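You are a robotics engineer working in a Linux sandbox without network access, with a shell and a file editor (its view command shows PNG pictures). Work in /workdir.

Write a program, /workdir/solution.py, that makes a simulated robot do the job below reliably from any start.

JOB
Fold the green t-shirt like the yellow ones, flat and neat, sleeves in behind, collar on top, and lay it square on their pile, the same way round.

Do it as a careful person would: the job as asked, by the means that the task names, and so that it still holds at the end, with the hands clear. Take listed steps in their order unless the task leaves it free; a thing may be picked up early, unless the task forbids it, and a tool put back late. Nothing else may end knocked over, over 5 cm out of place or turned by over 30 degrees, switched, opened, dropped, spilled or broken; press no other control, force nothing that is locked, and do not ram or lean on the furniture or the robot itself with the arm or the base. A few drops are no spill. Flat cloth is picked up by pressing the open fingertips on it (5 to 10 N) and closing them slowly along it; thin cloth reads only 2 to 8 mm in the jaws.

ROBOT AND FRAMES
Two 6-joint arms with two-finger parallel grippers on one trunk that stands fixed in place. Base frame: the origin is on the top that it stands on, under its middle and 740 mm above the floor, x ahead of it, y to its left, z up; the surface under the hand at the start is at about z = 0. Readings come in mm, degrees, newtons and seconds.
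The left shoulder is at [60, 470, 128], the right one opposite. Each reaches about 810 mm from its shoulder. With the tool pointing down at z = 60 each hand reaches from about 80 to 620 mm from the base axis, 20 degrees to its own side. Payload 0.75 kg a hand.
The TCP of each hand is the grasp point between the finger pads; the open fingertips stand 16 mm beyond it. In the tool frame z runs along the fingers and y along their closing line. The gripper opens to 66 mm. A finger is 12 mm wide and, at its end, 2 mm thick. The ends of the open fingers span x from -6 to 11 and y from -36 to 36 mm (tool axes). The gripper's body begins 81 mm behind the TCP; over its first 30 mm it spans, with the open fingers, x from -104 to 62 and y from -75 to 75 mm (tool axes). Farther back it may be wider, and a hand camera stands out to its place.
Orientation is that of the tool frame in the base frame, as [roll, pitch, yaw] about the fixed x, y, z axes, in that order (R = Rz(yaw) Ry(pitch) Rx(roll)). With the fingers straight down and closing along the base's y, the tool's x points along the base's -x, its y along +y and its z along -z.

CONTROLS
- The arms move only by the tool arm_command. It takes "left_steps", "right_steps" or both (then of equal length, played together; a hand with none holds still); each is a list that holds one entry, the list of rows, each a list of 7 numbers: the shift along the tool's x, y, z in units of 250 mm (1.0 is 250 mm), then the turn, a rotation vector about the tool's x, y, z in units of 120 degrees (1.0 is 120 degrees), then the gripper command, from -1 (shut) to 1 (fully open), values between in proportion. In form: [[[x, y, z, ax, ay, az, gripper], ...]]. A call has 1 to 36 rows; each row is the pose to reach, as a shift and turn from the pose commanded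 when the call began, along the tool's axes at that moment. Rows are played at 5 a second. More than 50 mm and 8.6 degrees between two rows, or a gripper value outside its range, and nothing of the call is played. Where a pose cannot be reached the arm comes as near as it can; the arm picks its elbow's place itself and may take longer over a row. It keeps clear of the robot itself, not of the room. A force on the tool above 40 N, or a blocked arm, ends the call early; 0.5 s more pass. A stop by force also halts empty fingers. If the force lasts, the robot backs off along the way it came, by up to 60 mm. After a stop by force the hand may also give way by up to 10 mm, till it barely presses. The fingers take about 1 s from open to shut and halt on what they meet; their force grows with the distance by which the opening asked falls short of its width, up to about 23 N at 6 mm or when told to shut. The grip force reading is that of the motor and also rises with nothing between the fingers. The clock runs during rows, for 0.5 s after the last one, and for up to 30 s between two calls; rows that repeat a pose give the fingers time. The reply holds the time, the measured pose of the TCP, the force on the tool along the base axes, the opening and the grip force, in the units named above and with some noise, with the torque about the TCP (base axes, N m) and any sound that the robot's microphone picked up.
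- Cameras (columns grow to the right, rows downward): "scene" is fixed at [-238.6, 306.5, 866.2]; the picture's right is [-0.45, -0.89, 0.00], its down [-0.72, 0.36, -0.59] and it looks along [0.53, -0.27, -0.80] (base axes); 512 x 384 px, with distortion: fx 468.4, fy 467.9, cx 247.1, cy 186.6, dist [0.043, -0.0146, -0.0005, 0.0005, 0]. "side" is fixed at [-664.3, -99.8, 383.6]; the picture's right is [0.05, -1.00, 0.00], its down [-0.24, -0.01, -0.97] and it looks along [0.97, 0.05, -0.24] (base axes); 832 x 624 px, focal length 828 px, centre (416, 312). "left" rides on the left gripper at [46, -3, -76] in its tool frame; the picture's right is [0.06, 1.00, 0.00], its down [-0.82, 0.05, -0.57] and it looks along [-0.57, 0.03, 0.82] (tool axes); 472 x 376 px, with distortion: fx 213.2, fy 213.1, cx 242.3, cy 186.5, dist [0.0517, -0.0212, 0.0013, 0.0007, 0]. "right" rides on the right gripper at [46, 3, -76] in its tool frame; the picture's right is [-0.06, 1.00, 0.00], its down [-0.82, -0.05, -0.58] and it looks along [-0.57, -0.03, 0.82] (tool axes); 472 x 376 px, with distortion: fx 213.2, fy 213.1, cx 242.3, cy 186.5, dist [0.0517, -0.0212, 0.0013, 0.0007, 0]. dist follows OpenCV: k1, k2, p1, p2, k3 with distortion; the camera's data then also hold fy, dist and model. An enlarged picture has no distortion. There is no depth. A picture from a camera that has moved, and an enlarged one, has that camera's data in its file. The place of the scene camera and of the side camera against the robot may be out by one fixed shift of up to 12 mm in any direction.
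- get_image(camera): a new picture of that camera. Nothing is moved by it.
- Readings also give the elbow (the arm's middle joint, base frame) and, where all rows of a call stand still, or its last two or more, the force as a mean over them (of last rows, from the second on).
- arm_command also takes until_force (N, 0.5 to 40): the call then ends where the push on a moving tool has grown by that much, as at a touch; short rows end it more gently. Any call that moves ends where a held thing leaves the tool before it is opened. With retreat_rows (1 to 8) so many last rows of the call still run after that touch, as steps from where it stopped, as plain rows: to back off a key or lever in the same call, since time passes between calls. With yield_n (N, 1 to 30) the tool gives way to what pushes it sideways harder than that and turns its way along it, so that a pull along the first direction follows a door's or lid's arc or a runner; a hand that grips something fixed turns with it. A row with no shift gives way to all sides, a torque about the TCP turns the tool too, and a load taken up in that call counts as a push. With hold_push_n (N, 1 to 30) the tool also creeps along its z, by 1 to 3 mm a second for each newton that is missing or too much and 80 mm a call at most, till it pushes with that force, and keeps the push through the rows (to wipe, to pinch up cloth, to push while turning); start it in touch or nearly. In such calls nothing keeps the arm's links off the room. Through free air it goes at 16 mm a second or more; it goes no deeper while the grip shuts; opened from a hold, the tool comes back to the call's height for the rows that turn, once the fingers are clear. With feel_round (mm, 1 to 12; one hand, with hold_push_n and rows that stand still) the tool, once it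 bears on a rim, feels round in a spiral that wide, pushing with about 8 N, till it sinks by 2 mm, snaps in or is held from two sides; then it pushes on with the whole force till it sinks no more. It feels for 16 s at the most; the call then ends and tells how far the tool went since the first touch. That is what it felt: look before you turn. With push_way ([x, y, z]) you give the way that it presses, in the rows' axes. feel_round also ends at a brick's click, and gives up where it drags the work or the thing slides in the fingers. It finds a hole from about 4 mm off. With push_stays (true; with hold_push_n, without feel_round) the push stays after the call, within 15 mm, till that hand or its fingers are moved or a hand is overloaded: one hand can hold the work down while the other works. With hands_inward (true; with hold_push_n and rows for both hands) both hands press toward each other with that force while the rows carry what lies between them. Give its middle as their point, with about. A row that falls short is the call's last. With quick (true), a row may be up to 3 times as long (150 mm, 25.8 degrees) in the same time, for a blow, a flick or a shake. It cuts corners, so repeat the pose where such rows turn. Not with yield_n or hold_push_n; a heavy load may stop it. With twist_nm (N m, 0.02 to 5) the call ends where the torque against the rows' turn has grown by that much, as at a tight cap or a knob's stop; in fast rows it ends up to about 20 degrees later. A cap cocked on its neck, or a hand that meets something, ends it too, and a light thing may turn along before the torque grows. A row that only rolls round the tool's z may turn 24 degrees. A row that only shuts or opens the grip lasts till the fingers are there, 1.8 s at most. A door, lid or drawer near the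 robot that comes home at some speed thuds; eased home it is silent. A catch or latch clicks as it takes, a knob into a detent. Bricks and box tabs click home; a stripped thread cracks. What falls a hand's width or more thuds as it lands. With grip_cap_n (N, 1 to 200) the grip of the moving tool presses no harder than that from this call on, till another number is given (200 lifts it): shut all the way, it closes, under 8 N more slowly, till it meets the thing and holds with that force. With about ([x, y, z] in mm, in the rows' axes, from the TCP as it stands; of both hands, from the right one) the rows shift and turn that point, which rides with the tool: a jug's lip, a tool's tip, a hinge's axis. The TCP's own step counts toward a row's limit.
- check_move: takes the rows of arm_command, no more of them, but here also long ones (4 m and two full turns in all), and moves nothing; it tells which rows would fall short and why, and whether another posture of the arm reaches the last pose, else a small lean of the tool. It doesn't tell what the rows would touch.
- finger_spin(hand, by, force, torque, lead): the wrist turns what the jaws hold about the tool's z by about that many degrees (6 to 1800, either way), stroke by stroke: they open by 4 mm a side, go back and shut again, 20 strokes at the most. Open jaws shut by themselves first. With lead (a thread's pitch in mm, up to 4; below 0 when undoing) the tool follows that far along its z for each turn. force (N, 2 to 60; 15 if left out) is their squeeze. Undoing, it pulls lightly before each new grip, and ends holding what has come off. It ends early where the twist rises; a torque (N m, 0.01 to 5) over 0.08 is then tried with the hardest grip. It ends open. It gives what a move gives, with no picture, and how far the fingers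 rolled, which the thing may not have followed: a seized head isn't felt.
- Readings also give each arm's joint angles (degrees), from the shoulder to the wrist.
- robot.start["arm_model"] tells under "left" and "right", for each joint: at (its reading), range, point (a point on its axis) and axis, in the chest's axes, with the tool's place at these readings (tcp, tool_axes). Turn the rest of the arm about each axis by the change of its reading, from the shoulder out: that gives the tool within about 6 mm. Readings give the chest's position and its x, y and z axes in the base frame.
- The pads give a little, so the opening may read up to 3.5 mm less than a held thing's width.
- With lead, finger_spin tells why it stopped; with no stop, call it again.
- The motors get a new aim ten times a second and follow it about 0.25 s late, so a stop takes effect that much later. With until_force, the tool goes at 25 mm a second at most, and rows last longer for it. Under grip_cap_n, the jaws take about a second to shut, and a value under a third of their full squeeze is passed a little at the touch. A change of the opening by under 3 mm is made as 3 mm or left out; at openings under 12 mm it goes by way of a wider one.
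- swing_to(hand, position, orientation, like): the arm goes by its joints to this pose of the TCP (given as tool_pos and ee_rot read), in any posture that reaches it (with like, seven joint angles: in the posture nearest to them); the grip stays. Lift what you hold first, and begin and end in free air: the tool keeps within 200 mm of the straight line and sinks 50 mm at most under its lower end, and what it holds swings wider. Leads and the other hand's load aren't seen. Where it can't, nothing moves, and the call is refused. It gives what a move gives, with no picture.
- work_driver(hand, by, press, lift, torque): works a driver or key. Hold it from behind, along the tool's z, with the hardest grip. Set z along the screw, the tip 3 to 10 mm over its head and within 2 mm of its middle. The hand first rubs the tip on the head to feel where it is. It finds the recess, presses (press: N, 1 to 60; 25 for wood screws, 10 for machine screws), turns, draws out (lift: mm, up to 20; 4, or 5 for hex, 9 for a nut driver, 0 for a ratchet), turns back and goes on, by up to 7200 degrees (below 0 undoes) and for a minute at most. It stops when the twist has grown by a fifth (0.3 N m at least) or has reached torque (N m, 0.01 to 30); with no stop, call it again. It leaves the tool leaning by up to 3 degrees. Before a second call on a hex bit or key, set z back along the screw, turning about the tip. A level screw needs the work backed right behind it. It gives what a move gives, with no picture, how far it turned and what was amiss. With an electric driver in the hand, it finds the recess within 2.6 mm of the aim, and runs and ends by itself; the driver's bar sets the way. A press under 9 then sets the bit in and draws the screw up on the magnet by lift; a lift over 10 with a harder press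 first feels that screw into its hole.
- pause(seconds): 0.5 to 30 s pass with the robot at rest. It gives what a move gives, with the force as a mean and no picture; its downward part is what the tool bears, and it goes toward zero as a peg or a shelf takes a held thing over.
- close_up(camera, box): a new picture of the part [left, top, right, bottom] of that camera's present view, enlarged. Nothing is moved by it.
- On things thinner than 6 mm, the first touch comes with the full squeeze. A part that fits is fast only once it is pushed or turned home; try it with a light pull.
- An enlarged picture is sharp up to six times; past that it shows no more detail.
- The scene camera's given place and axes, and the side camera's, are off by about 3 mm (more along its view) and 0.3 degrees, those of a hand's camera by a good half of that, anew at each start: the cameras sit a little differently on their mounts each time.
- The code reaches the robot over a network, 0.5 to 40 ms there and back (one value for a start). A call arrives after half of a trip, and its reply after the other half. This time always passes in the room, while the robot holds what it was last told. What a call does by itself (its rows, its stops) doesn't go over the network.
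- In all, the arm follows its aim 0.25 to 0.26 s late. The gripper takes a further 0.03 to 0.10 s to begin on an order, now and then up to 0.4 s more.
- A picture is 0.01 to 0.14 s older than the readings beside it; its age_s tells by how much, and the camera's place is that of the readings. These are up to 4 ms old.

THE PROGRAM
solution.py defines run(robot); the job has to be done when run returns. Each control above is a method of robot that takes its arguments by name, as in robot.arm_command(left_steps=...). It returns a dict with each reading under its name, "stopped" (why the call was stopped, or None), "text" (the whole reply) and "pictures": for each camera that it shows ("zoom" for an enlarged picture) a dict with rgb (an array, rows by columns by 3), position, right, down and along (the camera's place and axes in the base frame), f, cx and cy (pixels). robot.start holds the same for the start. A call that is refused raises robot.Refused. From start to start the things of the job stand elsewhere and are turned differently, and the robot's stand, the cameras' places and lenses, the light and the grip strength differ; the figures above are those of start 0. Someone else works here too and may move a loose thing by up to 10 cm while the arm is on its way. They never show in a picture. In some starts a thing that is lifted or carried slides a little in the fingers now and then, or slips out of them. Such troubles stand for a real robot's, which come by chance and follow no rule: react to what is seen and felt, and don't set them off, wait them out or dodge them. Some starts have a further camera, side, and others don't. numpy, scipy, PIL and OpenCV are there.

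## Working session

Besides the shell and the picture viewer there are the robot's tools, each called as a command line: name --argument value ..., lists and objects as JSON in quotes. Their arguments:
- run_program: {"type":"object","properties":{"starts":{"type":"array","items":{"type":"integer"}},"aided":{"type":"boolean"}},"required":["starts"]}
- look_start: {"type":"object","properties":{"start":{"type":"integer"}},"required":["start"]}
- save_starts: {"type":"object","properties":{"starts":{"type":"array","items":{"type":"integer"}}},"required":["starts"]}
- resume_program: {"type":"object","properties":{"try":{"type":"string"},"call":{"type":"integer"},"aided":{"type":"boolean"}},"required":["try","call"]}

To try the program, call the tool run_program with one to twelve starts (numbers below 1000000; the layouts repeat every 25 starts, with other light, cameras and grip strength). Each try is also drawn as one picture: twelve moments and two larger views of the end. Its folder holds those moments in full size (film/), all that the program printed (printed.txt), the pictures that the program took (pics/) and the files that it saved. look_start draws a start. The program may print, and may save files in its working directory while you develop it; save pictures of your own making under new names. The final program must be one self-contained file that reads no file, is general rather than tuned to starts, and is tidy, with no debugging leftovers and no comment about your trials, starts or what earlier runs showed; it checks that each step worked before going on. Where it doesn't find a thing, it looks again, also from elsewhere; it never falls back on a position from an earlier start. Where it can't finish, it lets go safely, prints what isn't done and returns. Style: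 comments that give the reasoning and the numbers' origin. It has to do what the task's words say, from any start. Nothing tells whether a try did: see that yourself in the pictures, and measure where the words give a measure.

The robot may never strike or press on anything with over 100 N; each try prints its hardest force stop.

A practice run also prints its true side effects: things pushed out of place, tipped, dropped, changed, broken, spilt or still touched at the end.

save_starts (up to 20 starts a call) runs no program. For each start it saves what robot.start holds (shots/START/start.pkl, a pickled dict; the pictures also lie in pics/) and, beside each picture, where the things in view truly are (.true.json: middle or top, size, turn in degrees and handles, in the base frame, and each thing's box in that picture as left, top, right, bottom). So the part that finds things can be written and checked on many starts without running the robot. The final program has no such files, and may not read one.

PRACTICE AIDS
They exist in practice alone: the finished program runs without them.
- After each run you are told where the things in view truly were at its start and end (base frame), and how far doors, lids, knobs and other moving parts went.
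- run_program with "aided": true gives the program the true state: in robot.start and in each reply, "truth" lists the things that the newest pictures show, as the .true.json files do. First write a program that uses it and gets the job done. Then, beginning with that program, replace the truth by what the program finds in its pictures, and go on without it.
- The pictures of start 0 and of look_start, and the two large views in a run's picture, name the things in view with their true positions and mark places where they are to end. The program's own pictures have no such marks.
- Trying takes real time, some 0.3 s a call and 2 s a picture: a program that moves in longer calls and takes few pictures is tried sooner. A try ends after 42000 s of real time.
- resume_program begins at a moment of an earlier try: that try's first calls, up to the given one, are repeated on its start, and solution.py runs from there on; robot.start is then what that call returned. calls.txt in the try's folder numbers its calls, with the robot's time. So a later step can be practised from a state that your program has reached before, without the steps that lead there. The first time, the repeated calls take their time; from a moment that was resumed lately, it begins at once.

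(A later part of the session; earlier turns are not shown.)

```bash
cd /workdir && cat src/b_kin.py src/d_view.py
```

```text
# ---------------------------------------------------------------- kinematics
# Lengths and joint ranges are those of robot.start["arm_model"]. The upper arm is bent, so the
# line from shoulder to elbow leans 11.3 degrees more than the shoulder joint reads.
SHOULDER = {h: np.array([60., 470. * SIDE[h], 128.]) for h in HANDS}
UPPER_ARM, FOREARM, HAND, CRANK = 305.9, 300., 200., 11.3
# The elbow is kept 20 degrees short of straight, where the arm would crawl.
JOINT_MIN = np.array([-175, -104, 22, -175, -105, -175])
JOINT_MAX = np.array([175, 70, 178, 175, 126, 175])
OPEN, FINGERTIP = 66., 16.    # full opening; how far the fingertips stand beyond the TCP


def rot_y(degrees):
    c, s = unit(degrees)
    return np.array([[c, 0, s], [0, 1, 0], [-s, 0, c]])


def rot_z(degrees):
    c, s = unit(degrees)
    return np.array([[c, -s, 0], [s, c, 0], [0, 0, 1]])


def forward(hand, q):
    """TCP and tool axes (as columns) at the joint angles q."""
    base = rot_z(q[0])
    fore = base @ rot_y(q[1] + q[2])
    axes = fore @ rot_z(q[3]) @ rot_y(q[4]) @ rot_z(q[5])
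    elbow = SHOULDER[hand] + UPPER_ARM * (base @ rot_y(q[1] + CRANK))[:, 2]
    return elbow + FOREARM * fore[:, 2] + HAND * axes[:, 2], axes


def inverse(hand, pos, axes):
    """Joint angles (elbow up) for a pose of the TCP, or None where it is out of reach."""
    wrist = pos - HAND * axes[:, 2] - SHOULDER[hand]
    out = np.hypot(wrist[0], wrist[1])
    span = np.hypot(out, wrist[2])
    if not 60 < span < UPPER_ARM + FOREARM:
        return None
    at_shoulder = np.arccos((UPPER_ARM ** 2 + span ** 2 - FOREARM ** 2) / (2 * UPPER_ARM * span))
    at_elbow = np.arccos((UPPER_ARM ** 2 + FOREARM ** 2 - span ** 2) / (2 * UPPER_ARM * FOREARM))
    q0 = heading(wrist)
    q1 = np.degrees(np.arctan2(out, wrist[2]) - at_shoulder) - CRANK
    q2 = 180 - np.degrees(at_elbow) + CRANK
    rest = (rot_z(q0) @ rot_y(q1 + q2)).T @ axes
    q3 = wrap(heading(rest[:2, 2]), 180)
    rest = rot_z(q3).T @ rest
    return np.array([q0, q1, q2, q3, heading(rest[[2, 0], 2]), heading(rest[1, [1, 0]])])


def in_reach(q):
    """Whether these joint angles exist and keep 2 degrees off the stops."""
    return q is not None and min((q - JOINT_MIN).min(), (JOINT_MAX - q).min()) > 2


def joint_angles(hand, reading):
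    """The six moving joints as forward() counts them; the left arm's rolls read mirrored."""
    q = np.array(reading[hand + '_joint angles'], float)[[0, 1, 3, 4, 5, 6]]
    q[[0, 3, 5]] *= -SIDE[hand]
    return q


def azimuth(hand, pos):
    return heading(np.subtract(pos[:2], SHOULDER[hand][:2]))


def turned(axes, rotvec_degrees):
    return cv2.Rodrigues(np.radians(np.float64(rotvec_degrees)))[0] @ axes


def tool_axes(yaw, lean=(0, 0)):
    """Fingers down and closing across the heading yaw, then leant by so many degrees to x and y."""
    return turned(rot_z(yaw) @ rot_y(180), (lean[1], -lean[0], 0))

# ------------------------------------------------------------------- cameras
class View:
    """One picture and the place of its camera."""

    def __init__(self, camera, picture, reading):
        self.camera, self.rgb = camera, picture['rgb']
        self.focal = np.array([picture['f'], picture.get('fy') or picture['f']], float)
        self.centre = np.array([picture['cx'], picture['cy']], float)
        self.dist = np.array(np.zeros(5) if picture.get('dist') is None else picture['dist'], float)
        self.given = (np.array(picture['position'], float),
                      np.array([picture[k] for k in ('right', 'down', 'along')], float).T)
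        self.pos, self.axes = self.given
        self.clear = np.ones(self.rgb.shape[:2], np.uint8)
        if camera in HANDS:
            self.joints = joint_angles(camera, reading)
            tcp, tool = forward(camera, self.joints)
            self.mount = tool.T @ (self.pos - tcp), tool.T @ self.axes
            self.hide_fingers(reading[camera + '_gripper_width'])

    def hide_fingers(self, opening):
        """Blank the hand's own fingers: two wedges from the fingertips to the picture's rim."""
        rows, cols = self.clear.shape
        offset, axes = self.mount
        for side in (-1, 1):
            tip = (np.array([0, side * (opening / 2 - 7), 16]) - offset) @ axes
            u, v = tip[:2] / tip[2] * self.focal + self.centre - (0, 26)
            inner = u + side * 0.3 * (rows - v) * (opening > 15)
            wedge = [(u, v), (u + side * cols, v + 10), (u + side * cols, rows), (inner, rows)]
            cv2.fillPoly(self.clear, [np.int32(wedge)], 0)

    def correct(self, error):
        """Place the camera by its error: turn (3), shift (3) and the arm's joint offsets (6)."""
        pos, axes = self.given
        if self.camera in HANDS:
            tcp, tool = forward(self.camera, self.joints + error[6:])
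            pos, axes = tcp + tool @ self.mount[0], tool @ self.mount[1]
        self.pos = pos + axes @ error[3:6]
        self.axes = axes @ turned(np.eye(3), error[:3])

    def pixels(self, points):
        """Where points show in the picture; far outside it for those that are not in view."""
        p = ((points - self.pos) @ self.axes).astype(np.float32)
        depth = np.maximum(p[..., 2], 1)
        x, y = p[..., 0] / depth, p[..., 1] / depth
        r2 = np.minimum(x * x + y * y, 9)
        k1, k2, p1, p2, k3 = self.dist.astype(np.float32)
        gain = 1 + r2 * (k1 + r2 * (k2 + r2 * k3))
        uv = np.stack([x * gain + 2 * p1 * x * y + p2 * (r2 + 2 * x * x),
                       y * gain + 2 * p2 * x * y + p1 * (r2 + 2 * y * y)], -1)
        uv = (uv * self.focal + self.centre).astype(np.float32)
        uv[(p[..., 2] < 1) | (r2 > 2.6)] = -1000    # beyond the corners the lens model folds back
        return uv

    def rays(self, uv):
        """Unit rays through pixels, in the camera's own axes."""
        matrix = np.array([[self.focal[0], 0, self.centre[0]],
                           [0, self.focal[1], self.centre[1]], [0, 0, 1]])
        xy = cv2.undistortPoints(np.float64(uv).reshape(-1, 1, 2), matrix, self.dist).reshape(-1, 2)
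        ray = np.c_[xy, np.ones(len(xy))]
        return ray / norm(ray)[:, None]

    def sample(self, points):
        """The colours at a grid of points, and which of these points are in the clear picture."""
        uv = self.pixels(points)
        rgb = cv2.remap(self.rgb, uv, None, cv2.INTER_LINEAR, borderMode=cv2.BORDER_REPLICATE)
        return rgb.astype(np.float32), cv2.remap(self.clear, uv, None, cv2.INTER_NEAREST) > 0


def plane(xs, ys, zs):
    """A grid of points; one of the three coordinates is a single number."""
    return np.stack(np.meshgrid(xs, ys, zs, indexing='ij'), -1).squeeze().astype(np.float32)


def landmarks(view, grid):
    """SIFT features of a view that is first flattened on a plane, so that all views look alike."""
    rgb, seen = view.sample(grid)
    seen = cv2.erode(np.uint8(seen & (rgb.max(-1) > 40)), np.ones((7, 7), np.uint8))
    # Blue shows wood grain and mortar best; the logarithm evens out the cameras' brightness.
    grey = np.uint8(np.clip(70 * np.log(rgb @ np.float32([.15, .3, .75]) + 10) - 140, 0, 255))
    keys, looks = cv2.SIFT_create(600, contrastThreshold=0.008).detectAndCompute(grey, seen)
    if len(keys) < 3:
        return None
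    spots = np.float32([k.pt for k in keys])[:, None]
    points = cv2.remap(grid, spots, None, cv2.INTER_LINEAR)[:, 0]
    return points, view.rays(view.pixels(points)), looks


def matches(views, grid, gate):
    """Pairs of like features at most gate apart on the plane: view, view, ray, ray in each row."""
    marks = [(i, m) for i, m in enumerate(landmarks(v, grid) for v in views) if m]
    found = [np.zeros((0, 8))]
    for n, (i, (points_i, rays_i, looks_i)) in enumerate(marks):
        for j, (points_j, rays_j, looks_j) in marks[:n]:
            unlike = (looks_i ** 2).sum(1)[:, None] + (looks_j ** 2).sum(1) - 2 * looks_i @ looks_j.T
            apart = (points_i ** 2).sum(1)[:, None] + (points_j ** 2).sum(1) - 2 * points_i @ points_j.T
            unlike[apart > gate ** 2] = 1e6
            best = unlike.argmin(1)
            first, second = np.partition(unlike, 1, axis=1)[:, :2].T
            # Lowe's ratio test (0.7, squared), and each must be the other's best match.
            ok = (first < 0.5 * second) & (first < 220 ** 2)
            ok &= unlike.argmin(0)[best] == np.arange(len(best))
            found.append(np.c_[np.tile((i, j), (ok.sum(), 1)), rays_i[ok], rays_j[best[ok]]])
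    return np.vstack(found)


def calibrate(views, wall):
    """Find each camera's error (see View.correct) by making all views agree with each other.

    The hands' cameras are turned by degrees against their readings, which is centimetres on the
    table. A constant offset in each joint explains that, and it tells where the fingers truly are.
    """
    cameras = sorted({v.camera for v in views})
    # Spreads to be expected: mounts as the robot's data give them, joints as far as they are off.
    hand = [.2] * 3 + [1.5] * 3 + [1.2, .7, .7, 3, 3, 4]
    fixed = [.25] * 3 + [5.] * 3
    spreads = [hand if c in HANDS else fixed for c in cameras]
    cuts, spread = np.cumsum([len(s) for s in spreads]), np.r_[np.concatenate(spreads), 30.]

    def apply(x):
        errors = dict(zip(cameras, np.split(x, cuts)))
        for view in views:
            view.correct(errors[view.camera])
        return errors

    def misfit(x, pairs, on_wall):
        """How far, as an angle in hand-camera pixels, the two rays of each pair miss each other."""
        apply(x)
        pos, axes = np.array([v.pos for v in views]), np.array([v.axes for v in views])
        i, j = pairs[:, :2].astype(int).T
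        a = np.einsum('nij,nj->ni', axes[i], pairs[:, 2:5])
        b = np.einsum('nij,nj->ni', axes[j], pairs[:, 5:8])
        base = pos[j] - pos[i]
        skew = (base * np.cross(a, b)).sum(1) / np.sqrt(
            (np.cross(base, a) ** 2 + np.cross(base, b) ** 2).sum(1) + 1)
        # Features on the wall must also meet in its plane; those on the table may be at any height.
        far_a = (wall + x[-1] - pos[i, 0]) / np.maximum(a[:, 0], .05)
        far_b = (wall + x[-1] - pos[j, 0]) / np.maximum(b[:, 0], .05)
        gap = (a * far_a[:, None] - b * far_b[:, None] - base)[:, 1:]
        gap *= (2 * np.clip(np.minimum(a[:, 0], b[:, 0]), .3, 1) / (far_a + far_b))[:, None]
        return 213 * np.where(on_wall[:, None], gap, np.c_[skew, 0 * skew])

    x = np.zeros(len(spread))
    # A second round on the corrected views needs only a narrow gate, which keeps like bricks apart.
    for gate, scales in ((110, (20, 20, 10, 10, 5, 5, 3, 3, 2, 2)), (25, (3, 2, 1.5, 1.5, 1, 1))):
        apply(x)
        across = np.arange(-800, 800, 2.5)
        behind = matches(views, plane(wall + x[-1], across, np.arange(0, 600, 2.5)), gate)
        below = matches(views, plane(np.arange(-200, wall, 2.5), across, 10), gate + 15)
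        pairs = np.vstack([behind, below])
        on_wall = np.arange(len(pairs)) < len(behind)
        for scale in scales:    # Gauss-Newton; false matches lose weight as the scale narrows
            miss = misfit(x, pairs, on_wall)
            slope = np.stack([(misfit(x + step, pairs, on_wall) - miss).ravel() / 1e-3
                              for step in 1e-3 * np.eye(len(x))], 1)
            weight = np.repeat((1 + (norm(miss) / scale) ** 2) ** -2, 2) / max(scale, 1.5) ** 2
            x -= np.linalg.solve(slope.T @ (slope * weight[:, None]) + np.diag(spread ** -2),
                                 slope.T @ (weight * miss.ravel()) + x / spread ** 2)
    agreeing = int((norm(misfit(x, pairs, on_wall)) < 1).sum())
    return apply(x), agreeing
```

```bash
cd /workdir && cat src/e_see.py src/f_room.py
```

```text
# -------------------------------------------------------------------- seeing
CELL = 2.5    # mm; about what a hand camera resolves from 450 mm up
MAP_X, MAP_Y = np.arange(-160, 800, CELL), np.arange(-560, 660, CELL)


def cells(points):
    """Row and column of plane points in a map of the table."""
    return (np.asarray(points, float) - (MAP_X[0], MAP_Y[0])) / CELL


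def spots(mask):
    """The plane points of the set cells of a map."""
    return np.argwhere(mask) * CELL + (MAP_X[0], MAP_Y[0])


def outline_of(mask):
    return spots(mask & ~ndimage.binary_erosion(mask))


def lookup(table_map, points):
    return ndimage.map_coordinates(table_map, np.moveaxis(cells(points), -1, 0), order=1, mode='nearest')


def filled(polygon):
    mask = np.zeros((len(MAP_X), len(MAP_Y)), np.uint8)
    cv2.fillPoly(mask, [np.int32(np.round(16 * cells(polygon)[:, ::-1]))], 1, shift=4)
    return mask > 0


def signed_distance(mask):
    """mm to the outline of a mask, below zero inside it."""
    outside, inside = (cv2.distanceTransform(np.uint8(m), cv2.DIST_L2, cv2.DIST_MASK_PRECISE)
                       for m in (~mask, mask))
    return CELL * np.where(mask, .5 - inside, outside - .5)


def largest(mask, thinnest=3, share=1.):
    """The largest patch of a mask and those with at least that share of its area.

    They come without holes and without parts thinner than so many cells.
    """
    mask = cv2.morphologyEx(np.uint8(mask), cv2.MORPH_OPEN, np.ones((thinnest, thinnest), np.uint8))
    outlines = cv2.findContours(mask, cv2.RETR_EXTERNAL, cv2.CHAIN_APPROX_SIMPLE)[0]
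    areas = [cv2.contourArea(outline) for outline in outlines]
    kept = [outline for outline, area in zip(outlines, areas) if area >= share * max(areas)]
    return cv2.drawContours(np.zeros_like(mask), kept, -1, 1, -1) > 0


def tone(rgb):
    """Hue (0 red, 1 yellow), less its rise with brightness. It parts table, wall and yellow shirts."""
    return (rgb[..., 1] - rgb[..., 2]) / np.maximum(rgb[..., 0] - rgb[..., 2], 1) - 0.0016 * rgb[..., 0]


def saturation(rgb):
    return 1 - rgb.min(-1) / np.maximum(rgb.max(-1), 1)


def table_look(view):
    """Tone, saturation and red of the table in a view: cast and exposure differ among pictures."""
    rgb, seen = view.sample(plane(np.arange(-50, 560, 10), np.arange(-400, 400, 10), 0))
    wood = rgb[seen & (saturation(rgb) > .3) & (rgb[..., 0] > np.maximum(rgb[..., 1], 100))]
    if len(wood) < 50:
        return None
    # The tone is taken below the median, since a part of these samples may lie on the yellow shirts.
    return np.percentile(tone(wood), 40), np.median(saturation(wood)), np.median(wood[:, 0])


def greenness(rgb, table=None):
    """+1 on the shirt, -1 off it: nothing else on the table is more green than both red and blue."""
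    excess = (rgb[..., 1] - np.maximum(rgb[..., 0], rgb[..., 2] + 3)) / (rgb[..., 1] + 10)
    return np.clip(excess / 0.08, -1, 1)


def yellowness(rgb, table):
    """The yellow shirts' tone lies 0.13 to 0.2 above the table's; dark pixels have no sure tone."""
    score = np.clip((tone(rgb) - table[0] - 0.08) / 0.03, -1, 1)
    vivid = (saturation(rgb) > 0.65 * table[1]) & (rgb[..., 0] > np.maximum(rgb[..., 1], 110))
    return np.where(vivid, score, -1)


def drabness(rgb, table):
    """The basket has under 0.65 of the table's saturation or, in its own shadow, of its brightness."""
    likeness = np.minimum(saturation(rgb) / table[1], rgb[..., 0] / table[2])
    return np.where(greenness(rgb) < 1, np.clip((.71 - likeness) / .06, -1, 1), -1)


def bareness(rgb, table):
    """The wall's tone lies 0.12 below the table's, and the wall is darker."""
    return np.clip((tone(rgb) + 0.0016 * (rgb[..., 0] - 200) - table[0] + 0.12) / 0.04, -1, 1)


def fuse(views, measure, height):
    """A map of a measure (-1 to 1) on the level plane at that height; 0 where nothing was seen."""
    grid = plane(MAP_X, MAP_Y, height)
    total, weights = np.zeros(grid.shape[:2], np.float32), 1e-5
    for view in views:
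        table = table_look(view)
        if table is None and measure is not greenness:
            continue
        rgb, seen = view.sample(grid)
        score = measure(rgb, table)
        # The robot is black or dark grey: it hides the table rather than tells about it.
        bright = rgb.max(-1)
        robot = (bright < 30) | ((bright < 110) & (saturation(rgb) < .3)) | (rgb[..., 2] > rgb[..., 1])
        seen &= ~(robot & (score < .5))
        # Near and steep views count most: they are the sharpest and err least with height.
        ray = grid - np.float32(view.pos)
        far2 = (ray * ray).sum(-1)
        weight = seen * (view.focal[0] ** 2 * ray[..., 2] ** 4 / far2 ** 3) ** 1.5
        total, weights = total + weight * score, weights + weight
    return np.float32(total / weights)


def far_edge(views):
    """x of the table's far edge, where the wall begins."""
    profile = fuse(views, bareness, 0)[:, abs(MAP_Y + 80) < 260].mean(1)
    return MAP_X[np.cumsum(profile * (MAP_X > 350)).argmax()]


def shading(view, grid):
    """Fine shading without the overall brightness, and where it is in view."""
    rgb, seen = view.sample(grid)
    light = np.log(rgb.sum(-1) + 20)
    return cv2.GaussianBlur(light, (0, 0), 1) - cv2.GaussianBlur(light, (0, 0), 4), seen


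class Pile:
    """The top yellow shirt: middle, heading of its collar, length, width and the height of its top."""

    def __init__(self, views, known=None):
        self.top = known.top if known else 40.
        self.find_outline(views)
        if known:
            self.heading = known.heading + wrap(self.heading - known.heading, 180)
            return
        steep = [v for v in views if v.camera in HANDS
                 and norm(v.pos[:2] - self.middle) < 1.2 * (v.pos[2] - self.top)]
        self.top = max(np.arange(15., 100, 2), key=lambda z: self.agreement(steep, z))
        self.find_outline(views)
        # The collar is the only marked shading on the shirt.
        marks, count = 0, 1e-3
        for texture, seen in (shading(view, self.grid(self.top)) for view in steep):
            seen = ndimage.binary_erosion(seen, iterations=6, border_value=1)
            marks, count = marks + (abs(texture) * seen).sum(1), count + seen.sum(1)
        ends = np.array_split(marks / count, 3) if steep else [np.zeros(1)] * 3
        if ends[0].mean() > ends[2].mean():
            self.heading = wrap(self.heading + 180)

    def find_outline(self, views):
        yellow = fuse(views, yellowness, self.top)
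        core = largest(cv2.GaussianBlur(yellow, (0, 0), 1) > 0, 15)
        # The core is free of streaks of light grain; the collar's tips lie within 15 mm of it.
        points = spots(largest((yellow > 0) & (signed_distance(core) < 15)))
        if len(points) * CELL ** 2 < 100 ** 2:
            raise Setback('the yellow pile is not in view')
        _, size, turn = cv2.minAreaRect(np.float32(points))
        self.heading = wrap(turn + 90 * (size[1] > size[0]), 180)
        low, high = np.percentile(placed(points, 0, -self.heading), (.3, 99.7), axis=0)
        self.middle = placed((low + high) / 2, 0, self.heading)
        self.length, self.width = high - low + CELL

    def grid(self, height):
        """Points on the shirt, 25 mm in from its edges."""
        half = np.array([self.length, self.width]) / 2 - 25
        grid = plane(np.arange(-half[0], half[0], 1.5), np.arange(-half[1], half[1], 1.5), height)
        grid[..., :2] = placed(grid[..., :2], self.middle, self.heading)
        return grid

    def agreement(self, views, height):
        """How well the views' shading coincides at that height; it is best at the true top."""
        layers = [np.clip(texture, -.05, .05) * seen
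                  for texture, seen in (shading(v, self.grid(height)) for v in views)]
        return (sum(layers) ** 2 - sum(layer ** 2 for layer in layers)).sum() if layers else 0

    def outline(self, margin=0.):
        half = np.array([self.length, self.width]) / 2 + margin
        return placed(half * [(1, 1), (-1, 1), (-1, -1), (1, -1)], self.middle, self.heading)


# ------------------------------------------------------------------ the room
# Balls (x, y, z, radius in the tool frame) that hold fingers, rail, camera, bracket and wrist.
BALLS = np.array([(0, 0, -8, 24), (0, 22, -48, 24), (0, -22, -48, 24), (0, 48, -100, 30),
                  (0, -48, -100, 30), (36, 0, -100, 32), (-40, 0, -100, 32), (-80, 0, -100, 28),
                  (0, 0, -150, 45), (0, 0, -200, 48)], float)
# The robot's mast leans back from a post at the origin. Radii and heights as the cameras show them.
MAST, MAST_SLOPE, POST, POST_TOP, BASKET_RIM = 28., .33, 48., 110., 72.
ARM_FOOT, TURRET, TURRET_TOP = 115., 65., 200.    # each arm stands on a plate and turns on a turret
# How far from its shoulder a hand gets: upright, to pinch, and leaning, to put cloth down.
REACH, LONG_REACH, NEAREST = 610., 700., 185.


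def body(hand, q):
    """Middles and radii of the balls round a hand and its forearm at the joint angles q."""
    tcp, axes = forward(hand, q)
    wrist, along = tcp - HAND * axes[:, 2], (rot_z(q[0]) @ rot_y(q[1] + q[2]))[:, 2]
    forearm = wrist - np.outer((60, 120, 180, 240), along)
    return np.vstack([tcp + BALLS[:, :3] @ axes.T, forearm]), np.r_[BALLS[:, 3], [42] * 4]


def gap_between(one, other):
    return (norm(one[0][:, None] - other[0]) - one[1][:, None] - other[1]).min()


class Room:
    """What the shirt and the hands must keep clear of: wall, basket, pile and the robot's feet."""

    def __init__(self, views):
        self.far, self.pile = far_edge(views), Pile(views)
        self.to_basket = np.full((len(MAP_X), len(MAP_Y)), 1000.)
        self.update(views)

    def update(self, views):
        """Find the basket in these views, and map the free part of the table anew."""
        # At the rim's height, the foot of the wall shows up to 40 mm before the table's edge.
        ahead = ((MAP_X > 200) & (MAP_X < self.far - 45))[:, None] & (abs(MAP_Y) < 530)
        basket = largest((fuse(views, drabness, BASKET_RIM) > 0) & ahead, 35)
        if basket.any():
            self.to_basket = signed_distance(basket)
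        table = plane(MAP_X, MAP_Y, 0)[..., :2]
        self.to_pile = signed_distance(filled(self.pile.outline(4)))
        # Cloth rides up on the pile, but the basket turns it over. Behind the post the table may end.
        self.free = np.min([self.to_basket - 15, self.to_pile + 5, self.far - table[..., 0], table[..., 0] + POST,
                            norm(table) - POST] + [norm(table - SHOULDER[h][:2]) - ARM_FOOT for h in HANDS], 0)

    def ground(self, xy):
        """Height of what the cloth lies on at this point."""
        return self.pile.top if lookup(self.to_pile, [xy])[0] < 0 else 0.

    def clearance(self, balls):
        """How far a body keeps off wall, basket and robot, and all but its fingers off pile and table."""
        middles, radii = balls
        xy, z = middles[:, :2], middles[:, 2]
        mast = np.hypot(xy[:, 0] + MAST_SLOPE * np.maximum(z - POST_TOP, 0), xy[:, 1]) - MAST
        solid = np.min([self.far + 12 - xy[:, 0], np.maximum(lookup(self.to_basket, xy), z - BASKET_RIM),
                        np.maximum(norm(xy) - POST, z - POST_TOP), mast]
                       + [np.maximum(norm(xy - SHOULDER[h][:2]) - TURRET, z - TURRET_TOP) for h in HANDS], 0)
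        below = np.minimum(np.maximum(lookup(self.to_pile, xy), z - self.pile.top), z)
        return min((solid - radii).min(), (below - radii)[3:].min())

    def access(self, hand, xy, reach=REACH):
        """By how many mm points on the table lie within the part where this hand can work."""
        out = norm(xy - SHOULDER[hand][:2])
        return np.min([reach - out, out - NEAREST, self.far - 50 - xy[..., 0], norm(xy) - POST - 25,
                       lookup(self.to_basket, xy) - 50], 0)

    def place(self, outline, visits, headings, curtain=None):
        """Origin and heading that give an outline the most room, with its visits in reach.

        A visit is a hand, a point in the outline's frame and that hand's reach there. The curtain
        (hand -> point) is where the cloth hangs down before it is laid, between mast and wall.
        """
        rim = along(np.vstack([outline, outline[:1]]), 30)
        cover = np.vstack([rim] + [rim.mean(0) + part * (rim[::2] - rim.mean(0)) for part in (.25, .6)])
        origins = plane(np.arange(90, self.far, 7.5), np.arange(-400, 400, 7.5), 0)[..., :2].reshape(-1, 2)
        options = []
        for turn in headings:
            margins = [lookup(self.free, origins[:, None] + placed(cover, 0, turn)).min(1)]
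            # Cloth may brush a thing but a hand must get there: its margins count double.
            margins += [2 * self.access(hand, origins + placed(point, 0, turn), reach)
                        for hand, point, reach in visits]
            if curtain:
                hanging = origins[:, None] + placed(along(list(curtain.values()), 30), 0, turn)
                margins.append(np.maximum(hanging[..., 0], abs(hanging[..., 1])).min(1) - POST)
                for hand, point in curtain.items():
                    top = origins + placed(point, 0, turn)
                    out = norm(top - SHOULDER[hand][:2])
                    margins += [2 * (LONG_REACH - out), 2 * (out - 120), 2 * (self.far - 25 - top[:, 0])]
            score = -special.logsumexp(-np.array(margins) / 10, axis=0)    # a soft minimum
            options.append((score.max(), turn, score.argmax()))
        _, turn, best = max(options)
        return Lie(origins[best].astype(float), turn)
```

```bash
cd /workdir && cat dev/hooks.py dev/var4.py tools/sim.py /tmp/nk2.py
```

```text
# ---- development hooks
import pickle, time, os, re, functools
np.set_printoptions(precision=0, suppress=True, linewidth=250)
LOG = open('log.txt', 'w'); T0 = time.time(); DEV = {'robot': None, 'n': 0, 'truth': None, 'depth': 0, 'folder': None}
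_m = re.search(r'start(\d+)', os.getcwd()); START = int(_m.group(1)) if _m else 0
def log(*a): print(*a, file=LOG, flush=True)
def now(): return DEV['folder'].arms.reading['time'] if DEV['folder'] else 0
def note_truth(r):
    for t in r.get('truth') or []:
        if 'green' in t['name']: DEV['truth'] = t
        elif 'yellow' in t['name'] and t['centre'][2] > 25: DEV['pile'] = t
def tstr():
    t = DEV['truth']
    return '' if not t else f"corners {np.round(t['own_corners']).astype(int).tolist()} neck {np.round(t['neck']).astype(int).tolist()} open {t.get('lies_open')} top {t.get('top_z')}"
class Spy:
    def __init__(s, robot): s.r = robot; s.start = robot.start; s.Refused = robot.Refused; s.calls = 0
    def arm_command(s, **k):
        if time.time() - T0 > CAP: raise TimeUp
        k.update(EXTRA); t = time.time(); r = s.r.arm_command(**k); s.calls += 1
        n = len(next(v for q, v in k.items() if q.endswith('steps'))[0])
        log('  ' * DEV['depth'] + f"#{s.calls} t={r['time']:.1f} rows {n} real {time.time() - t:.0f}", *(f"{h[0]} {np.round(r[h + '_tool_pos'])} w {r[h + '_gripper_width']} g {r[h + '_grip_force']} Fz {r[h + '_ft_force'][2]:.0f}" for h in HANDS if h + '_steps' in k), r['stopped'] or '')
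        s.last = k; return r
    def get_image(s, camera):
        r = s.r.get_image(camera=camera); s.calls += 1; note_truth(r); return r
    def close_up(s, **k):
        s.calls += 1; return s.r.close_up(**k)
EXTRA = {}; CAP = 8000
class TimeUp(Exception): pass
def dump(tag, **k):
    f = DEV['folder']; DEV['n'] += 1
    pickle.dump(dict(tag=tag, t=now(), truth=DEV['truth'], pile=DEV.get('pile'), views=[dict(vars(v)) for v in f.views], **k), open(f"d{DEV['n']:03d}_{tag}.pkl", 'wb'))
def snap(tag):
    f = DEV['folder']; DEV['n'] += 1
    ims = [f.robot.get_image(camera=c)['pictures'][c]['rgb'] for c in ('scene', 'side') if c in f.robot.start['pictures']]
    ims = [cv2.resize(i, (i.shape[1] * 624 // i.shape[0], 624)) for i in ims]
    cv2.imwrite(f"s{DEV['n']:03d}_{tag}.jpg", np.hstack(ims)[..., ::-1]); log('  ' * DEV['depth'] + f"SNAP {DEV['n']} {tag}", tstr())
STACK = []
def plain(v):
    if isinstance(v, Lie): return ('lie', v.origin, v.turn, getattr(v, 'rim', None))
    if isinstance(v, (tuple, list)): return [plain(x) for x in v]
    if isinstance(v, np.ndarray) and v.size > 12: return v
    return v
def brief(v):
    if isinstance(v, Lie): return f'Lie({np.round(v.origin)},{v.turn:.1f},m{getattr(v, "miss", 0):.1f})'
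    if isinstance(v, Pose): return f'P({np.round(v.tip)},y{v.yaw:.0f},l{np.round(v.lean)})'
    if isinstance(v, dict): return '{' + ','.join(f'{k}:{brief(x)}' for k, x in v.items()) + '}'
    if isinstance(v, (tuple, list)): return '(' + ','.join(brief(x) for x in v) + ')'
    if isinstance(v, np.ndarray): return str(np.round(v)) if v.size <= 12 else f'area {v.sum() * CELL ** 2:.0f}' if v.dtype == bool else f'abs50/90/max {np.percentile(abs(v), (50, 90, 100))}'
    if isinstance(v, (float, np.floating)): return f'{v:.1f}'
    return 'fn' if callable(v) else type(v).__name__ if isinstance(v, View) else str(v)
STAGES = {'take_far_corners', 'lay_diagonal', 'lay_by', 'fold_sides', 'stack', 'inspect'}
def save_state(name, args):
    f = DEV['folder']; A = f.arms
    if not hasattr(f, 'robot'): return
    room = dict(vars(f.room)); room['pile'] = dict(vars(f.room.pile))
    pickle.dump(dict(stage=name, t=now(), args=plain(args), errors=f.errors, room=room, views=[dict(vars(v)) for v in f.views], commanded=A.commanded, offsets=A.offsets,
                     pose={h: vars(p) for h, p in A.pose.items()}, reading={k: v for k, v in A.reading.items() if k != 'pictures'}), open(f'state{f.robot.calls:03d}_{name}.pkl', 'wb'))
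def trace(cls, name, dumps=False):
    fn = getattr(cls, name)
    @functools.wraps(fn)
    def wrapped(self, *a, **k):
        if isinstance(self, Skills): DEV['folder'] = self
        if name in STAGES: save_state(name, a)
        log('  ' * DEV['depth'] + f'> {name}', brief(a), f't={now():.0f} real={time.time() - T0:.0f}'); DEV['depth'] += 1; STACK.append(name); out = None
        try:
            out = fn(self, *a, **k); return out
        except Setback as e:
            if not getattr(e, 'seen', 0): e.seen = 1; log('  ' * DEV['depth'] + 'SETBACK', e)
            raise
        finally:
            DEV['depth'] -= 1; STACK.pop()
            if out is not None: log('  ' * DEV['depth'] + f'< {name}', brief(out))
            if dumps: dump(name, out=plain(out), args=[plain(x) for x in a if isinstance(x, (Lie, np.ndarray))], poses={h: vars(p) for h, p in DEV['folder'].arms.pose.items()})
    setattr(cls, name, wrapped)
for _n, _f in list(vars(Folder).items()):
    if callable(_f): trace(Folder, _n, _n in ('find_ends', 'front_up', 'find_strip', 'inspect'))
for _n in ('get_bearings', 'pinch', 'nip', 'release', 'guide', 'carry'): trace(Skills, _n, _n in ('get_bearings', 'pinch'))
_move = Arms.move
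def _snapping_move(self, *legs, **k):
    try: return _move(self, *legs, **k)
    finally:
        if STACK and STACK[-1] in SNAP_IN or STACK and STACK[-1] == 'nip' and any(self.pose[h].opening == 0 and h in legs[-1] for h in HANDS) and 'step' in legs[-1]: snap([s for s in STACK if s not in ('guide', 'lay', 'pinch')][-1]); log('  ' * DEV['depth'] + 'POSES', brief(self.pose), 'TIPS', *(np.round(self.tip(h)) for h in HANDS))
Arms.move = _snapping_move
SNAP_IN = {'guide', 'release'}
_run = run
def run(robot):
    note_truth(robot.start); variant()
    try: _run(Spy(robot))
    except TimeUp: log('TIME UP')
    snap('end'); f = DEV['folder']; log('PILE', vars(f.room.pile), DEV.get('pile')); log('END', now(), time.time() - T0, DEV['truth'])
def variant(): pass
# ---- aided stand-ins and variants
_seen_front = Folder.front_up
def _front_up(self, neck):
    _seen_front(self, neck); self.views = [v for v in self.views if v not in self.zooms]; c = neck.own(np.array(DEV['truth']['own_corners'])[:, :2])
    up = c[3, 1] > c[2, 1]; log('FRONT UP', up); return up
Folder.front_up = _front_up
CAP = 6300
STARTS = [405, 406, 407, 408, 409, 411, 412, 415, 416, 418, 420, 421]
def variant():
    global CLOSING, PEEL, EDGE_IN, TAUT, SLEEVES, AGAIN, HEM_FIRST
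    k = STARTS.index(START) if START in STARTS else int(os.environ.get('K', 0))
    CLOSING = (90., 90., 0.)[k % 3]; PEEL = (0., 110.)[k % 2]; EDGE_IN = (17., 17., 30., 30.)[k % 4]
    TAUT = (15., 25., 35., 25.)[k % 4]; SLEEVES = k in (1, 4, 7, 10); AGAIN = k in (4, 10, 2, 5); HEM_FIRST = k % 2 == 0
    log('VARIANT', CLOSING, PEEL, EDGE_IN, 'taut', TAUT, 'sleeves', SLEEVES, 'again', AGAIN, 'hem first', HEM_FIRST)
_enlarged = Skills.enlarged
def _safe_enlarged(self, *a):
    try: return _enlarged(self, *a)
    except TimeUp: raise
    except Exception as e: log('ZOOM FAILED', repr(e)); return []
Skills.enlarged = _safe_enlarged
"""Cheap stand-in world (one-layer cloth, no self-contact, ideal arms) for logic tests: sim.py START [seed]"""
import sys, os, pickle, time, importlib.util, shutil, numpy as np, cv2
sys.path.insert(0,'/workdir/tools')
from truth import truth
from scipy.spatial import Delaunay
from scipy import sparse
from scipy.spatial.transform import Rotation as Rot
S=int(sys.argv[1]); SEED=int(sys.argv[2]) if len(sys.argv)>2 else 0
d=f'/tmp/sim/{SEED}_start{S}'; shutil.rmtree(d,ignore_errors=True); os.makedirs(d); os.chdir(d)
sp=importlib.util.spec_from_file_location('sol','/workdir/solution.py');M=importlib.util.module_from_spec(sp);sp.loader.exec_module(M)
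M.calibrate=lambda views,wall:({v.camera:np.zeros(12 if v.camera in M.HANDS else 6) for v in views},999)
rng=np.random.default_rng(SEED+S*100); T=truth(S); TP=T.get('pile') or dict(centre=[58,-198],yaw=-68)
PC,PH=np.array(TP['centre'][:2],float),TP['yaw']+90; BK=np.array(T['basket']['centre'][:2]); FARX=BK[0]+180; MU=float(os.environ.get('MU',.5))
class Cloth:
    def __init__(s):
        H=np.array([M.HEM,M.ARMPIT,M.CUFF,M.SLEEVE,M.SEAM,M.COLLAR_TIP,M.NAPE]); out=np.vstack([H,(H*[1,-1])[::-1]]); rim=M.along(np.vstack([out,out[:1]]),19); c=np.float32(out)
        g=np.array([(i*16.5,(j+.5*(i%2))*19) for i in range(32) for j in range(-16,17)]); g=g[[cv2.pointPolygonTest(c,tuple(map(float,p)),True)>9 for p in g]]
        P=s.P=np.vstack([rim,g]); t=Delaunay(P).simplices; ar=lambda t:((P[t[:,1]]-P[t[:,0]])*(P[t[:,2]]-P[t[:,0]])[:,::-1]*[1,-1]).sum(1)/2
        t=t[[cv2.pointPolygonTest(c,tuple(map(float,p)),True)>1 for p in P[t].mean(1)]]; s.tri=t; A=abs(ar(t)); n=len(P); E={}
        for k,(a,b,c_) in enumerate(t):
            for i,j,o in((a,b,c_),(b,c_,a),(c_,a,b)): E.setdefault((min(i,j),max(i,j)),[]).append((o,k))
        e=np.array(list(E)); s.D=sparse.csr_matrix((np.tile([1.,-1],len(e)),(np.repeat(np.arange(len(e)),2),e.ravel())),(len(e),n)); s.DT=s.D.T.tocsr(); s.L=np.linalg.norm(s.D@P,axis=1)
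        K=sparse.lil_matrix((n,n))
        for (i,j),os_ in E.items():
            if len(os_)==2:
                idx=[i,j,os_[0][0],os_[1][0]]; w=np.linalg.svd(np.c_[P[idx],np.ones(4)].T)[2][-1]; w=w/abs(w[2])*s.L[0]/(2*A[os_[0][1]]/np.linalg.norm(P[i]-P[j]))/s.L[0]
                K[np.ix_(idx,idx)]+=np.outer(w,w)*((P[i]-P[j])**2).sum()/(A[os_[0][1]]+A[os_[1][1]])*2
        s.K=K.tocsr()*9810*14**3*(A.sum()/n)**-1    # per unit node mass; bending length 20 mm
        s.k=2.2e6; s.x=np.c_[P,np.full(n,2.)]; s.v=0*s.x; s.pins={}; s.calm=0
        s.corner=[int(np.linalg.norm(P-p,axis=1).argmin()) for p in(M.HEM,M.HEM*[1,-1],M.SLEEVE*[1,-1],M.SLEEVE,M.NAPE)]
    def ground(s):
        q=M.placed(s.x[:,:2]-PC,0,-PH); inside=np.minimum(110-abs(q[:,0]),90-abs(q[:,1])); return 2+np.clip(inside*2+20,0,38)
    def run(s,T,a,b):
        if not s.pins and s.calm>2: return
        dt=4e-4; n=int(T/dt); x,v=s.x,s.v; x0=x.copy()
        P=[(i,a[h][0]+loc@a[h][1].T,b[h][0]+loc@b[h][1].T) for h,(i,loc) in s.pins.items()]
        for k in range(n):
            if k%10==0: g=s.ground()
            dd=s.D@x; l=np.sqrt(np.einsum('ij,ij->i',dd,dd))+1e-6; w=s.k*(s.L/l-1); w[w>0]*=.3
            f=s.DT@(dd*w[:,None]-(s.D@v)*100)-s.K@x; f[:,2]-=9810; v+=dt*f; v*=1-dt*3
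            push=np.clip((g-x[:,2])/dt,None,150)-v[:,2]; c=push>0
            if c.any():
                vt=v[c,:2]; sp=np.sqrt((vt*vt).sum(1))+1e-9; v[c,:2]=vt*np.maximum(1-MU*push[c]/sp,0)[:,None]; v[c,2]+=push[c]
            for i,p,q in P: v[i]=(p+(q-p)*(k+1)/n-x[i])/dt*.2
            x+=dt*v
        s.calm=s.calm+1 if abs(x-x0).max()<.5 and not s.pins else 0
class Refused(Exception): pass
class Robot:
    Refused=Refused
    def __init__(s):
        s.st=pickle.load(open(f'/workdir/shots/{S}/start.pkl','rb')); s.t=0; s.w={h:66. for h in M.HANDS}; s.c=c=Cloth(); s.frames=[]
        s.pose={h:(np.array(s.st[h+'_tool_pos']),Rot.from_euler('xyz',s.st[h+'_ee_rot'],degrees=True).as_matrix()) for h in M.HANDS}
        s.mount={h:(s.pose[h][1].T@(s.st['pictures'][h]['position']-s.pose[h][0]),s.pose[h][1].T@np.array([s.st['pictures'][h][k] for k in('right','down','along')]).T) for h in M.HANDS}
        if os.environ.get('KIN') or os.environ.get('FLAT'): c.x[:,:2]+=1000; s.start=s.reading(); s.start['pictures']={k:s.picture(k) for k in('scene','left','right')}; return
        c.x[:,:2]=M.placed((c.P-[220,0])*[1,rng.choice([-1,1])],[1000,1000],rng.uniform(0,360)); i=int(np.linalg.norm(c.P-[rng.uniform(150,260),rng.uniform(-70,70)],axis=1).argmin()); c.pins['x']=([i],np.zeros((1,3))); p=c.x[i].copy(); I=np.eye(3)
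        for dz,tt in((420,1.5),(0,1),(-380,1.5)): q=p+[0,0,dz]; c.run(tt,{'x':(p,I)},{'x':(q,I)}); p=q
        c.pins={}; c.x[:,:2]+=T['green']['centre'][:2]-c.x[:,:2].mean(0); c.run(.3,0,0)
        s.start=s.reading(); s.start['pictures']={k:s.picture(k) for k in('scene','left','right')}
    def reading(s):
        r=dict(time=s.t,stopped=None,text=''); x=s.c.x
        for h in M.HANDS:
            p,R=s.pose[h]; q=M.inverse(h,p,R); q[[0,3,5]]*=-M.SIDE[h]
            r.update({h+'_tool_pos':p.copy(),h+'_ee_rot':Rot.from_matrix(R).as_euler('xyz',degrees=True),h+'_gripper_width':3. if h in s.c.pins else round(s.w[h]),h+'_grip_force':0,h+'_ft_force':[0,0,0],h+'_joint angles':[q[0],q[1],0,*q[2:]]})
        r['truth']=[dict(name='green',centre=x.mean(0),own_corners=x[s.c.corner[:4]].copy(),neck=x[s.c.corner[4]].copy(),top_z=round(x[:,2].max()))]
        return r
    def arm_command(s,**k):
        hs=[h for h in M.HANDS if h+'_steps' in k]; n=len(k[hs[0]+'_steps'][0]); assert 1<=n<=36; p0=dict(s.pose); s.cmd=getattr(s,'cmd',dict(s.pose)); p0=dict(s.cmd)
        for i in range(n):
            a=dict(s.pose); T=.2
            for h in hs:
                r=np.array(k[h+'_steps'][0][i]); p=p0[h][0]+p0[h][1]@r[:3]*250; R=p0[h][1]@Rot.from_rotvec(r[3:6]*120,degrees=True).as_matrix()
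                assert np.linalg.norm(p-s.cmd[h][0])<=50 and np.degrees(Rot.from_matrix(R@s.cmd[h][1].T).magnitude())<=8.6 and abs(r[6])<=1
                s.cmd[h]=(p,R); tip=p+16*R[:,2]; s.pose[h]=(p+[0,0,max(0,3-tip[2])],R); w=(r[6]+1)*33
                if w!=s.w[h] and np.linalg.norm(p-a[h][0])<9: T=.6
                if w==0 and s.w[h]>0:
                    dist=np.linalg.norm((s.c.x-tip)*[1,1,.4],axis=1); idx=np.argsort(dist)[:4]; idx=idx[dist[idx]<15]
                    if len(idx): s.c.pins[h]=(idx,(s.c.x[idx]-s.pose[h][0])@R*[.7,.5,0]+[0,0,14])
                if w>0: s.c.pins.pop(h,None)
                s.w[h]=w
            s.c.run(T,a,s.pose); s.t+=T
        s.c.run(.5,s.pose,s.pose); s.t+=.5
        if s.c.calm<3: s.frames.append(s.top())
        return s.reading()
    def picture(s,cam):
        pic=dict(s.st['pictures'][cam])
        if cam in M.HANDS:
            p,R=s.pose[cam]; A=R@s.mount[cam][1]; pic.update(position=p+R@s.mount[cam][0],right=A[:,0],down=A[:,1],along=A[:,2])
        v=M.View(cam,pic,s.reading()); H,W=pic['rgb'].shape[:2]
        if not hasattr(s,'rays'): s.rays={}
        if cam not in s.rays: s.rays[cam]=v.rays(np.mgrid[:H,:W][::-1].reshape(2,-1).T)
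        ray=s.rays[cam]@v.axes.T; hit=lambda z:np.where(ray[:,2:]<-1e-3,v.pos[:2]+ray[:,:2]*((z-v.pos[2])/np.minimum(ray[:,2:],-1e-3)),9999)
        im=np.tile(np.uint8([140,80,60]),(H*W,1)); t=hit(0); im[(t[:,0]<FARX)&(t[:,0]>FARX-770)&(abs(t[:,1])<620)]=(215,160,90)
        for z in(20,45,70): im[(abs(hit(z)-BK)<[120,155]).all(1)]=(200,185,165)
        for z in(10,25,38): q=M.placed(hit(z)-PC,0,-PH); on=(abs(q)<[110,90]).all(1); im[on]=(215,182,80)
        im[on&(abs(np.hypot(q[:,0]-100,q[:,1])-52)<6)]=(180,143,60); im=im.reshape(H,W,3)
        uv=v.pixels(s.c.x)[s.c.tri]
        for tr in uv[(uv>-999).all((1,2))]: cv2.fillConvexPoly(im,np.int32(tr*16),(60,125,75),shift=4)
        im[cv2.erode(1-v.clear,np.ones((9,9),np.uint8))>0]=25; pic['rgb']=im; return pic
    def get_image(s,camera): r=s.reading(); r['pictures']={camera:s.picture(camera)}; return r
    def close_up(s,camera,box): r=s.reading(); r['pictures']={'zoom':s.picture(camera)}; return r
    def top(s):
        im=np.full((400,400,3),60,np.uint8); px=lambda p:np.int32((np.array([480,730])-np.asarray(p)[...,1::-1])/2.3)
        cv2.line(im,tuple(px([FARX,500])),tuple(px([FARX,-500])),(0,0,200)); cv2.circle(im,tuple(px([0,0])),20,(0,0,0),-1)
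        cv2.fillPoly(im,[px(M.placed([[110,90],[-110,90],[-110,-90],[110,-90]],PC,PH))],(60,180,200)); cv2.rectangle(im,tuple(px(BK-[120,155])),tuple(px(BK+[120,155])),(200,200,200),-1)
        X=s.c.x[s.c.tri]; nz=np.cross(X[:,1]-X[:,0],X[:,2]-X[:,0]); nz=nz[:,2]/(np.linalg.norm(nz,axis=1)+1e-9); cnt=np.zeros((400,400),np.uint8)
        for k in np.argsort(X[...,2].mean(1)): z=X[k,:,2].mean(); cv2.fillConvexPoly(im,px(X[k]),(int(60+z*.35),int(110+60*abs(nz[k])),20) if nz[k]>0 else (int(60+z*.35),int(110+60*abs(nz[k])),140))
        for i,k in enumerate(s.c.corner): cv2.putText(im,'HHSSn'[i],tuple(px(s.c.x[k])+[-4,4]),0,.4,(255,255,255))
        for h in M.HANDS:
            q=M.inverse(h,*s.pose[h])
            for c_,r in zip(*M.body(h,q)): cv2.circle(im,tuple(px(c_)),int(r/2.3),(0,0,0),1)
        cv2.putText(im,f'{s.t:.0f} '+'/'.join(getattr(M,'STACK',[])[-2:]),(3,392),0,.42,(255,255,255)); return im
r=Robot(); t=time.time(); M.LOOP=24
class Done(Exception): pass
def planned(f,fn):
    place=f.room.place; got=[]
    def spy(*a): got.append(place(*a)); raise Done
    M.save_state=lambda *a:0; f.room.place=spy
    try: fn()
    except Done: pass
    del f.room.place; return got[0]
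def put(lie,P): r.c.x[:,:2]=lie.world(P); r.c.x[:,2]=2; r.c.v*=0; r.c.pins={}
if os.environ.get('KIN'):
    # kinematics only: the cloth jumps to the ideal state after each step
    r.c.run=lambda *a:0; M.ATTEMPTS=1
    def reflect(P,a,b):
        n=M.unit(M.heading(b-a)+90); d=(P-a)@n; return P-2*np.minimum(d,0)[:,None]*n
    def after(name,fn):
        old=getattr(M.Folder,name)
        def new(f,*a): out=old(f,*a); pins=r.c.pins; fn(f,out); r.c.pins=pins; return out
        setattr(M.Folder,name,new)
    q=M.placed(r.c.P-M.SLEEVE,0,-M.heading(M.HEM*[1,-1]-M.SLEEVE)); c3=np.array(T['green']['own_corners'][3][:2]); cc=np.array(T['green']['centre'][:2])
    put(M.Lie(c3,M.heading(cc-c3)),np.c_[np.minimum(q[:,0],215-.25*abs(q[:,1])),q[:,1]*.3])
    after('trail',lambda f,lie:put(lie,np.c_[(510-q[:,0])*.4,q[:,1]*.2]))
    LAST={}; place=M.Room.place
    def spy(*a): LAST['lie']=place(*a); return LAST['lie']
    M.Room.place=spy
    def diag(f,_):
        LAST['d']=LAST.get('d',0)+1
        if LAST['d']==2: return put(LAST['lie'],np.c_[-abs(r.c.P[:,0]-305),r.c.P[:,1]])
        P=reflect(r.c.P,M.SLEEVE*[1,-1],M.HEM); P=M.placed(P-M.HEM,0,90-M.heading(M.SLEEVE*[1,-1]-M.HEM))+(0,-255); put(LAST['lie'],P*[-1,1-2*(SEED%2)])
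    after('lay_diagonal',diag)
    after('lay_by',lambda f,lie:put(lie,r.c.P))
    after('fold_sides',lambda f,lie:put(lie,np.c_[r.c.P[:,0],np.where(abs(r.c.P[:,1])>94,np.sign(r.c.P[:,1])*(188-abs(r.c.P[:,1])),r.c.P[:,1])]))
try: M.run(r)
finally:
    from montage import montage
    F=[f for i,f in enumerate(r.frames)]
    F=F or [r.top()]
    cv2.imwrite('film.png',montage(F,10,(200,200)) if len(F)>30 else montage(F,6,(330,330))); pickle.dump(F,open('frames.pkl','wb'))
    q=M.placed(r.c.x[:,:2]-PC,0,-PH); print(S,SEED,'robot s',round(r.t),'real',round(time.time()-t),'extent on pile',q.min(0).round(),q.max(0).round(),'neck',q[r.c.corner[4]].round(),'hems',q[r.c.corner[:2]].round().tolist())
import sys; sys.path.insert(0,'/workdir/tools')
from top import *
import time
def neckline(view, lie, height, pc=30):
    grid = plane(np.arange(320., 440, .5), np.arange(-90., 90, .5), height)
    grid[..., :2] = lie.world(grid[..., :2])
    rgb, seen = view.sample(grid)
    light = cv2.GaussianBlur(np.log(rgb[..., 1] + 10), (0, 0), 1.2)
    dark = cv2.morphologyEx(light, cv2.MORPH_BLACKHAT, cv2.getStructuringElement(cv2.MORPH_ELLIPSE,(15,15))) * seen
    dark = cv2.dilate(dark, np.ones((5, 5), np.uint8))
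    across = np.sin(np.linspace(-1.1, 1.1, 25))
    best=(0,)
    low, mid, half, power = np.meshgrid(np.arange(350, 382, 2), np.arange(-24, 25, 2), np.arange(38,56,3), (2, 2.6, 3.4))
    low, mid, half, power = (v.reshape(-1,1) for v in (low, mid, half, power))
    a = low + 55 * abs(across) ** power; b = mid + half * across
    s = np.percentile(dark[np.int32((a - 320) * 2), np.int32((b + 90) * 2)], pc, axis=1)
    k=s.argmax(); return s[k]-np.median(s), low[k,0], mid[k,0], half[k,0], power[k,0]
for f,up,l,zs,m in pickle.load(open('/tmp/necks.pkl','rb')):
    t=time.time(); print('BF'[int(up)],f.split('start')[-1][:8],*[f'{z.camera[0]}{z.focal[0]:.0f}: '+' '.join(f'{neckline(z,Lie(*l),5,pc)[0]:.3f}' for pc in (20,35,50))+' '+str(np.round(neckline(z,Lie(*l),5)[1:],1).tolist()) for z in undump(View,zs)],sep=' | ')
```

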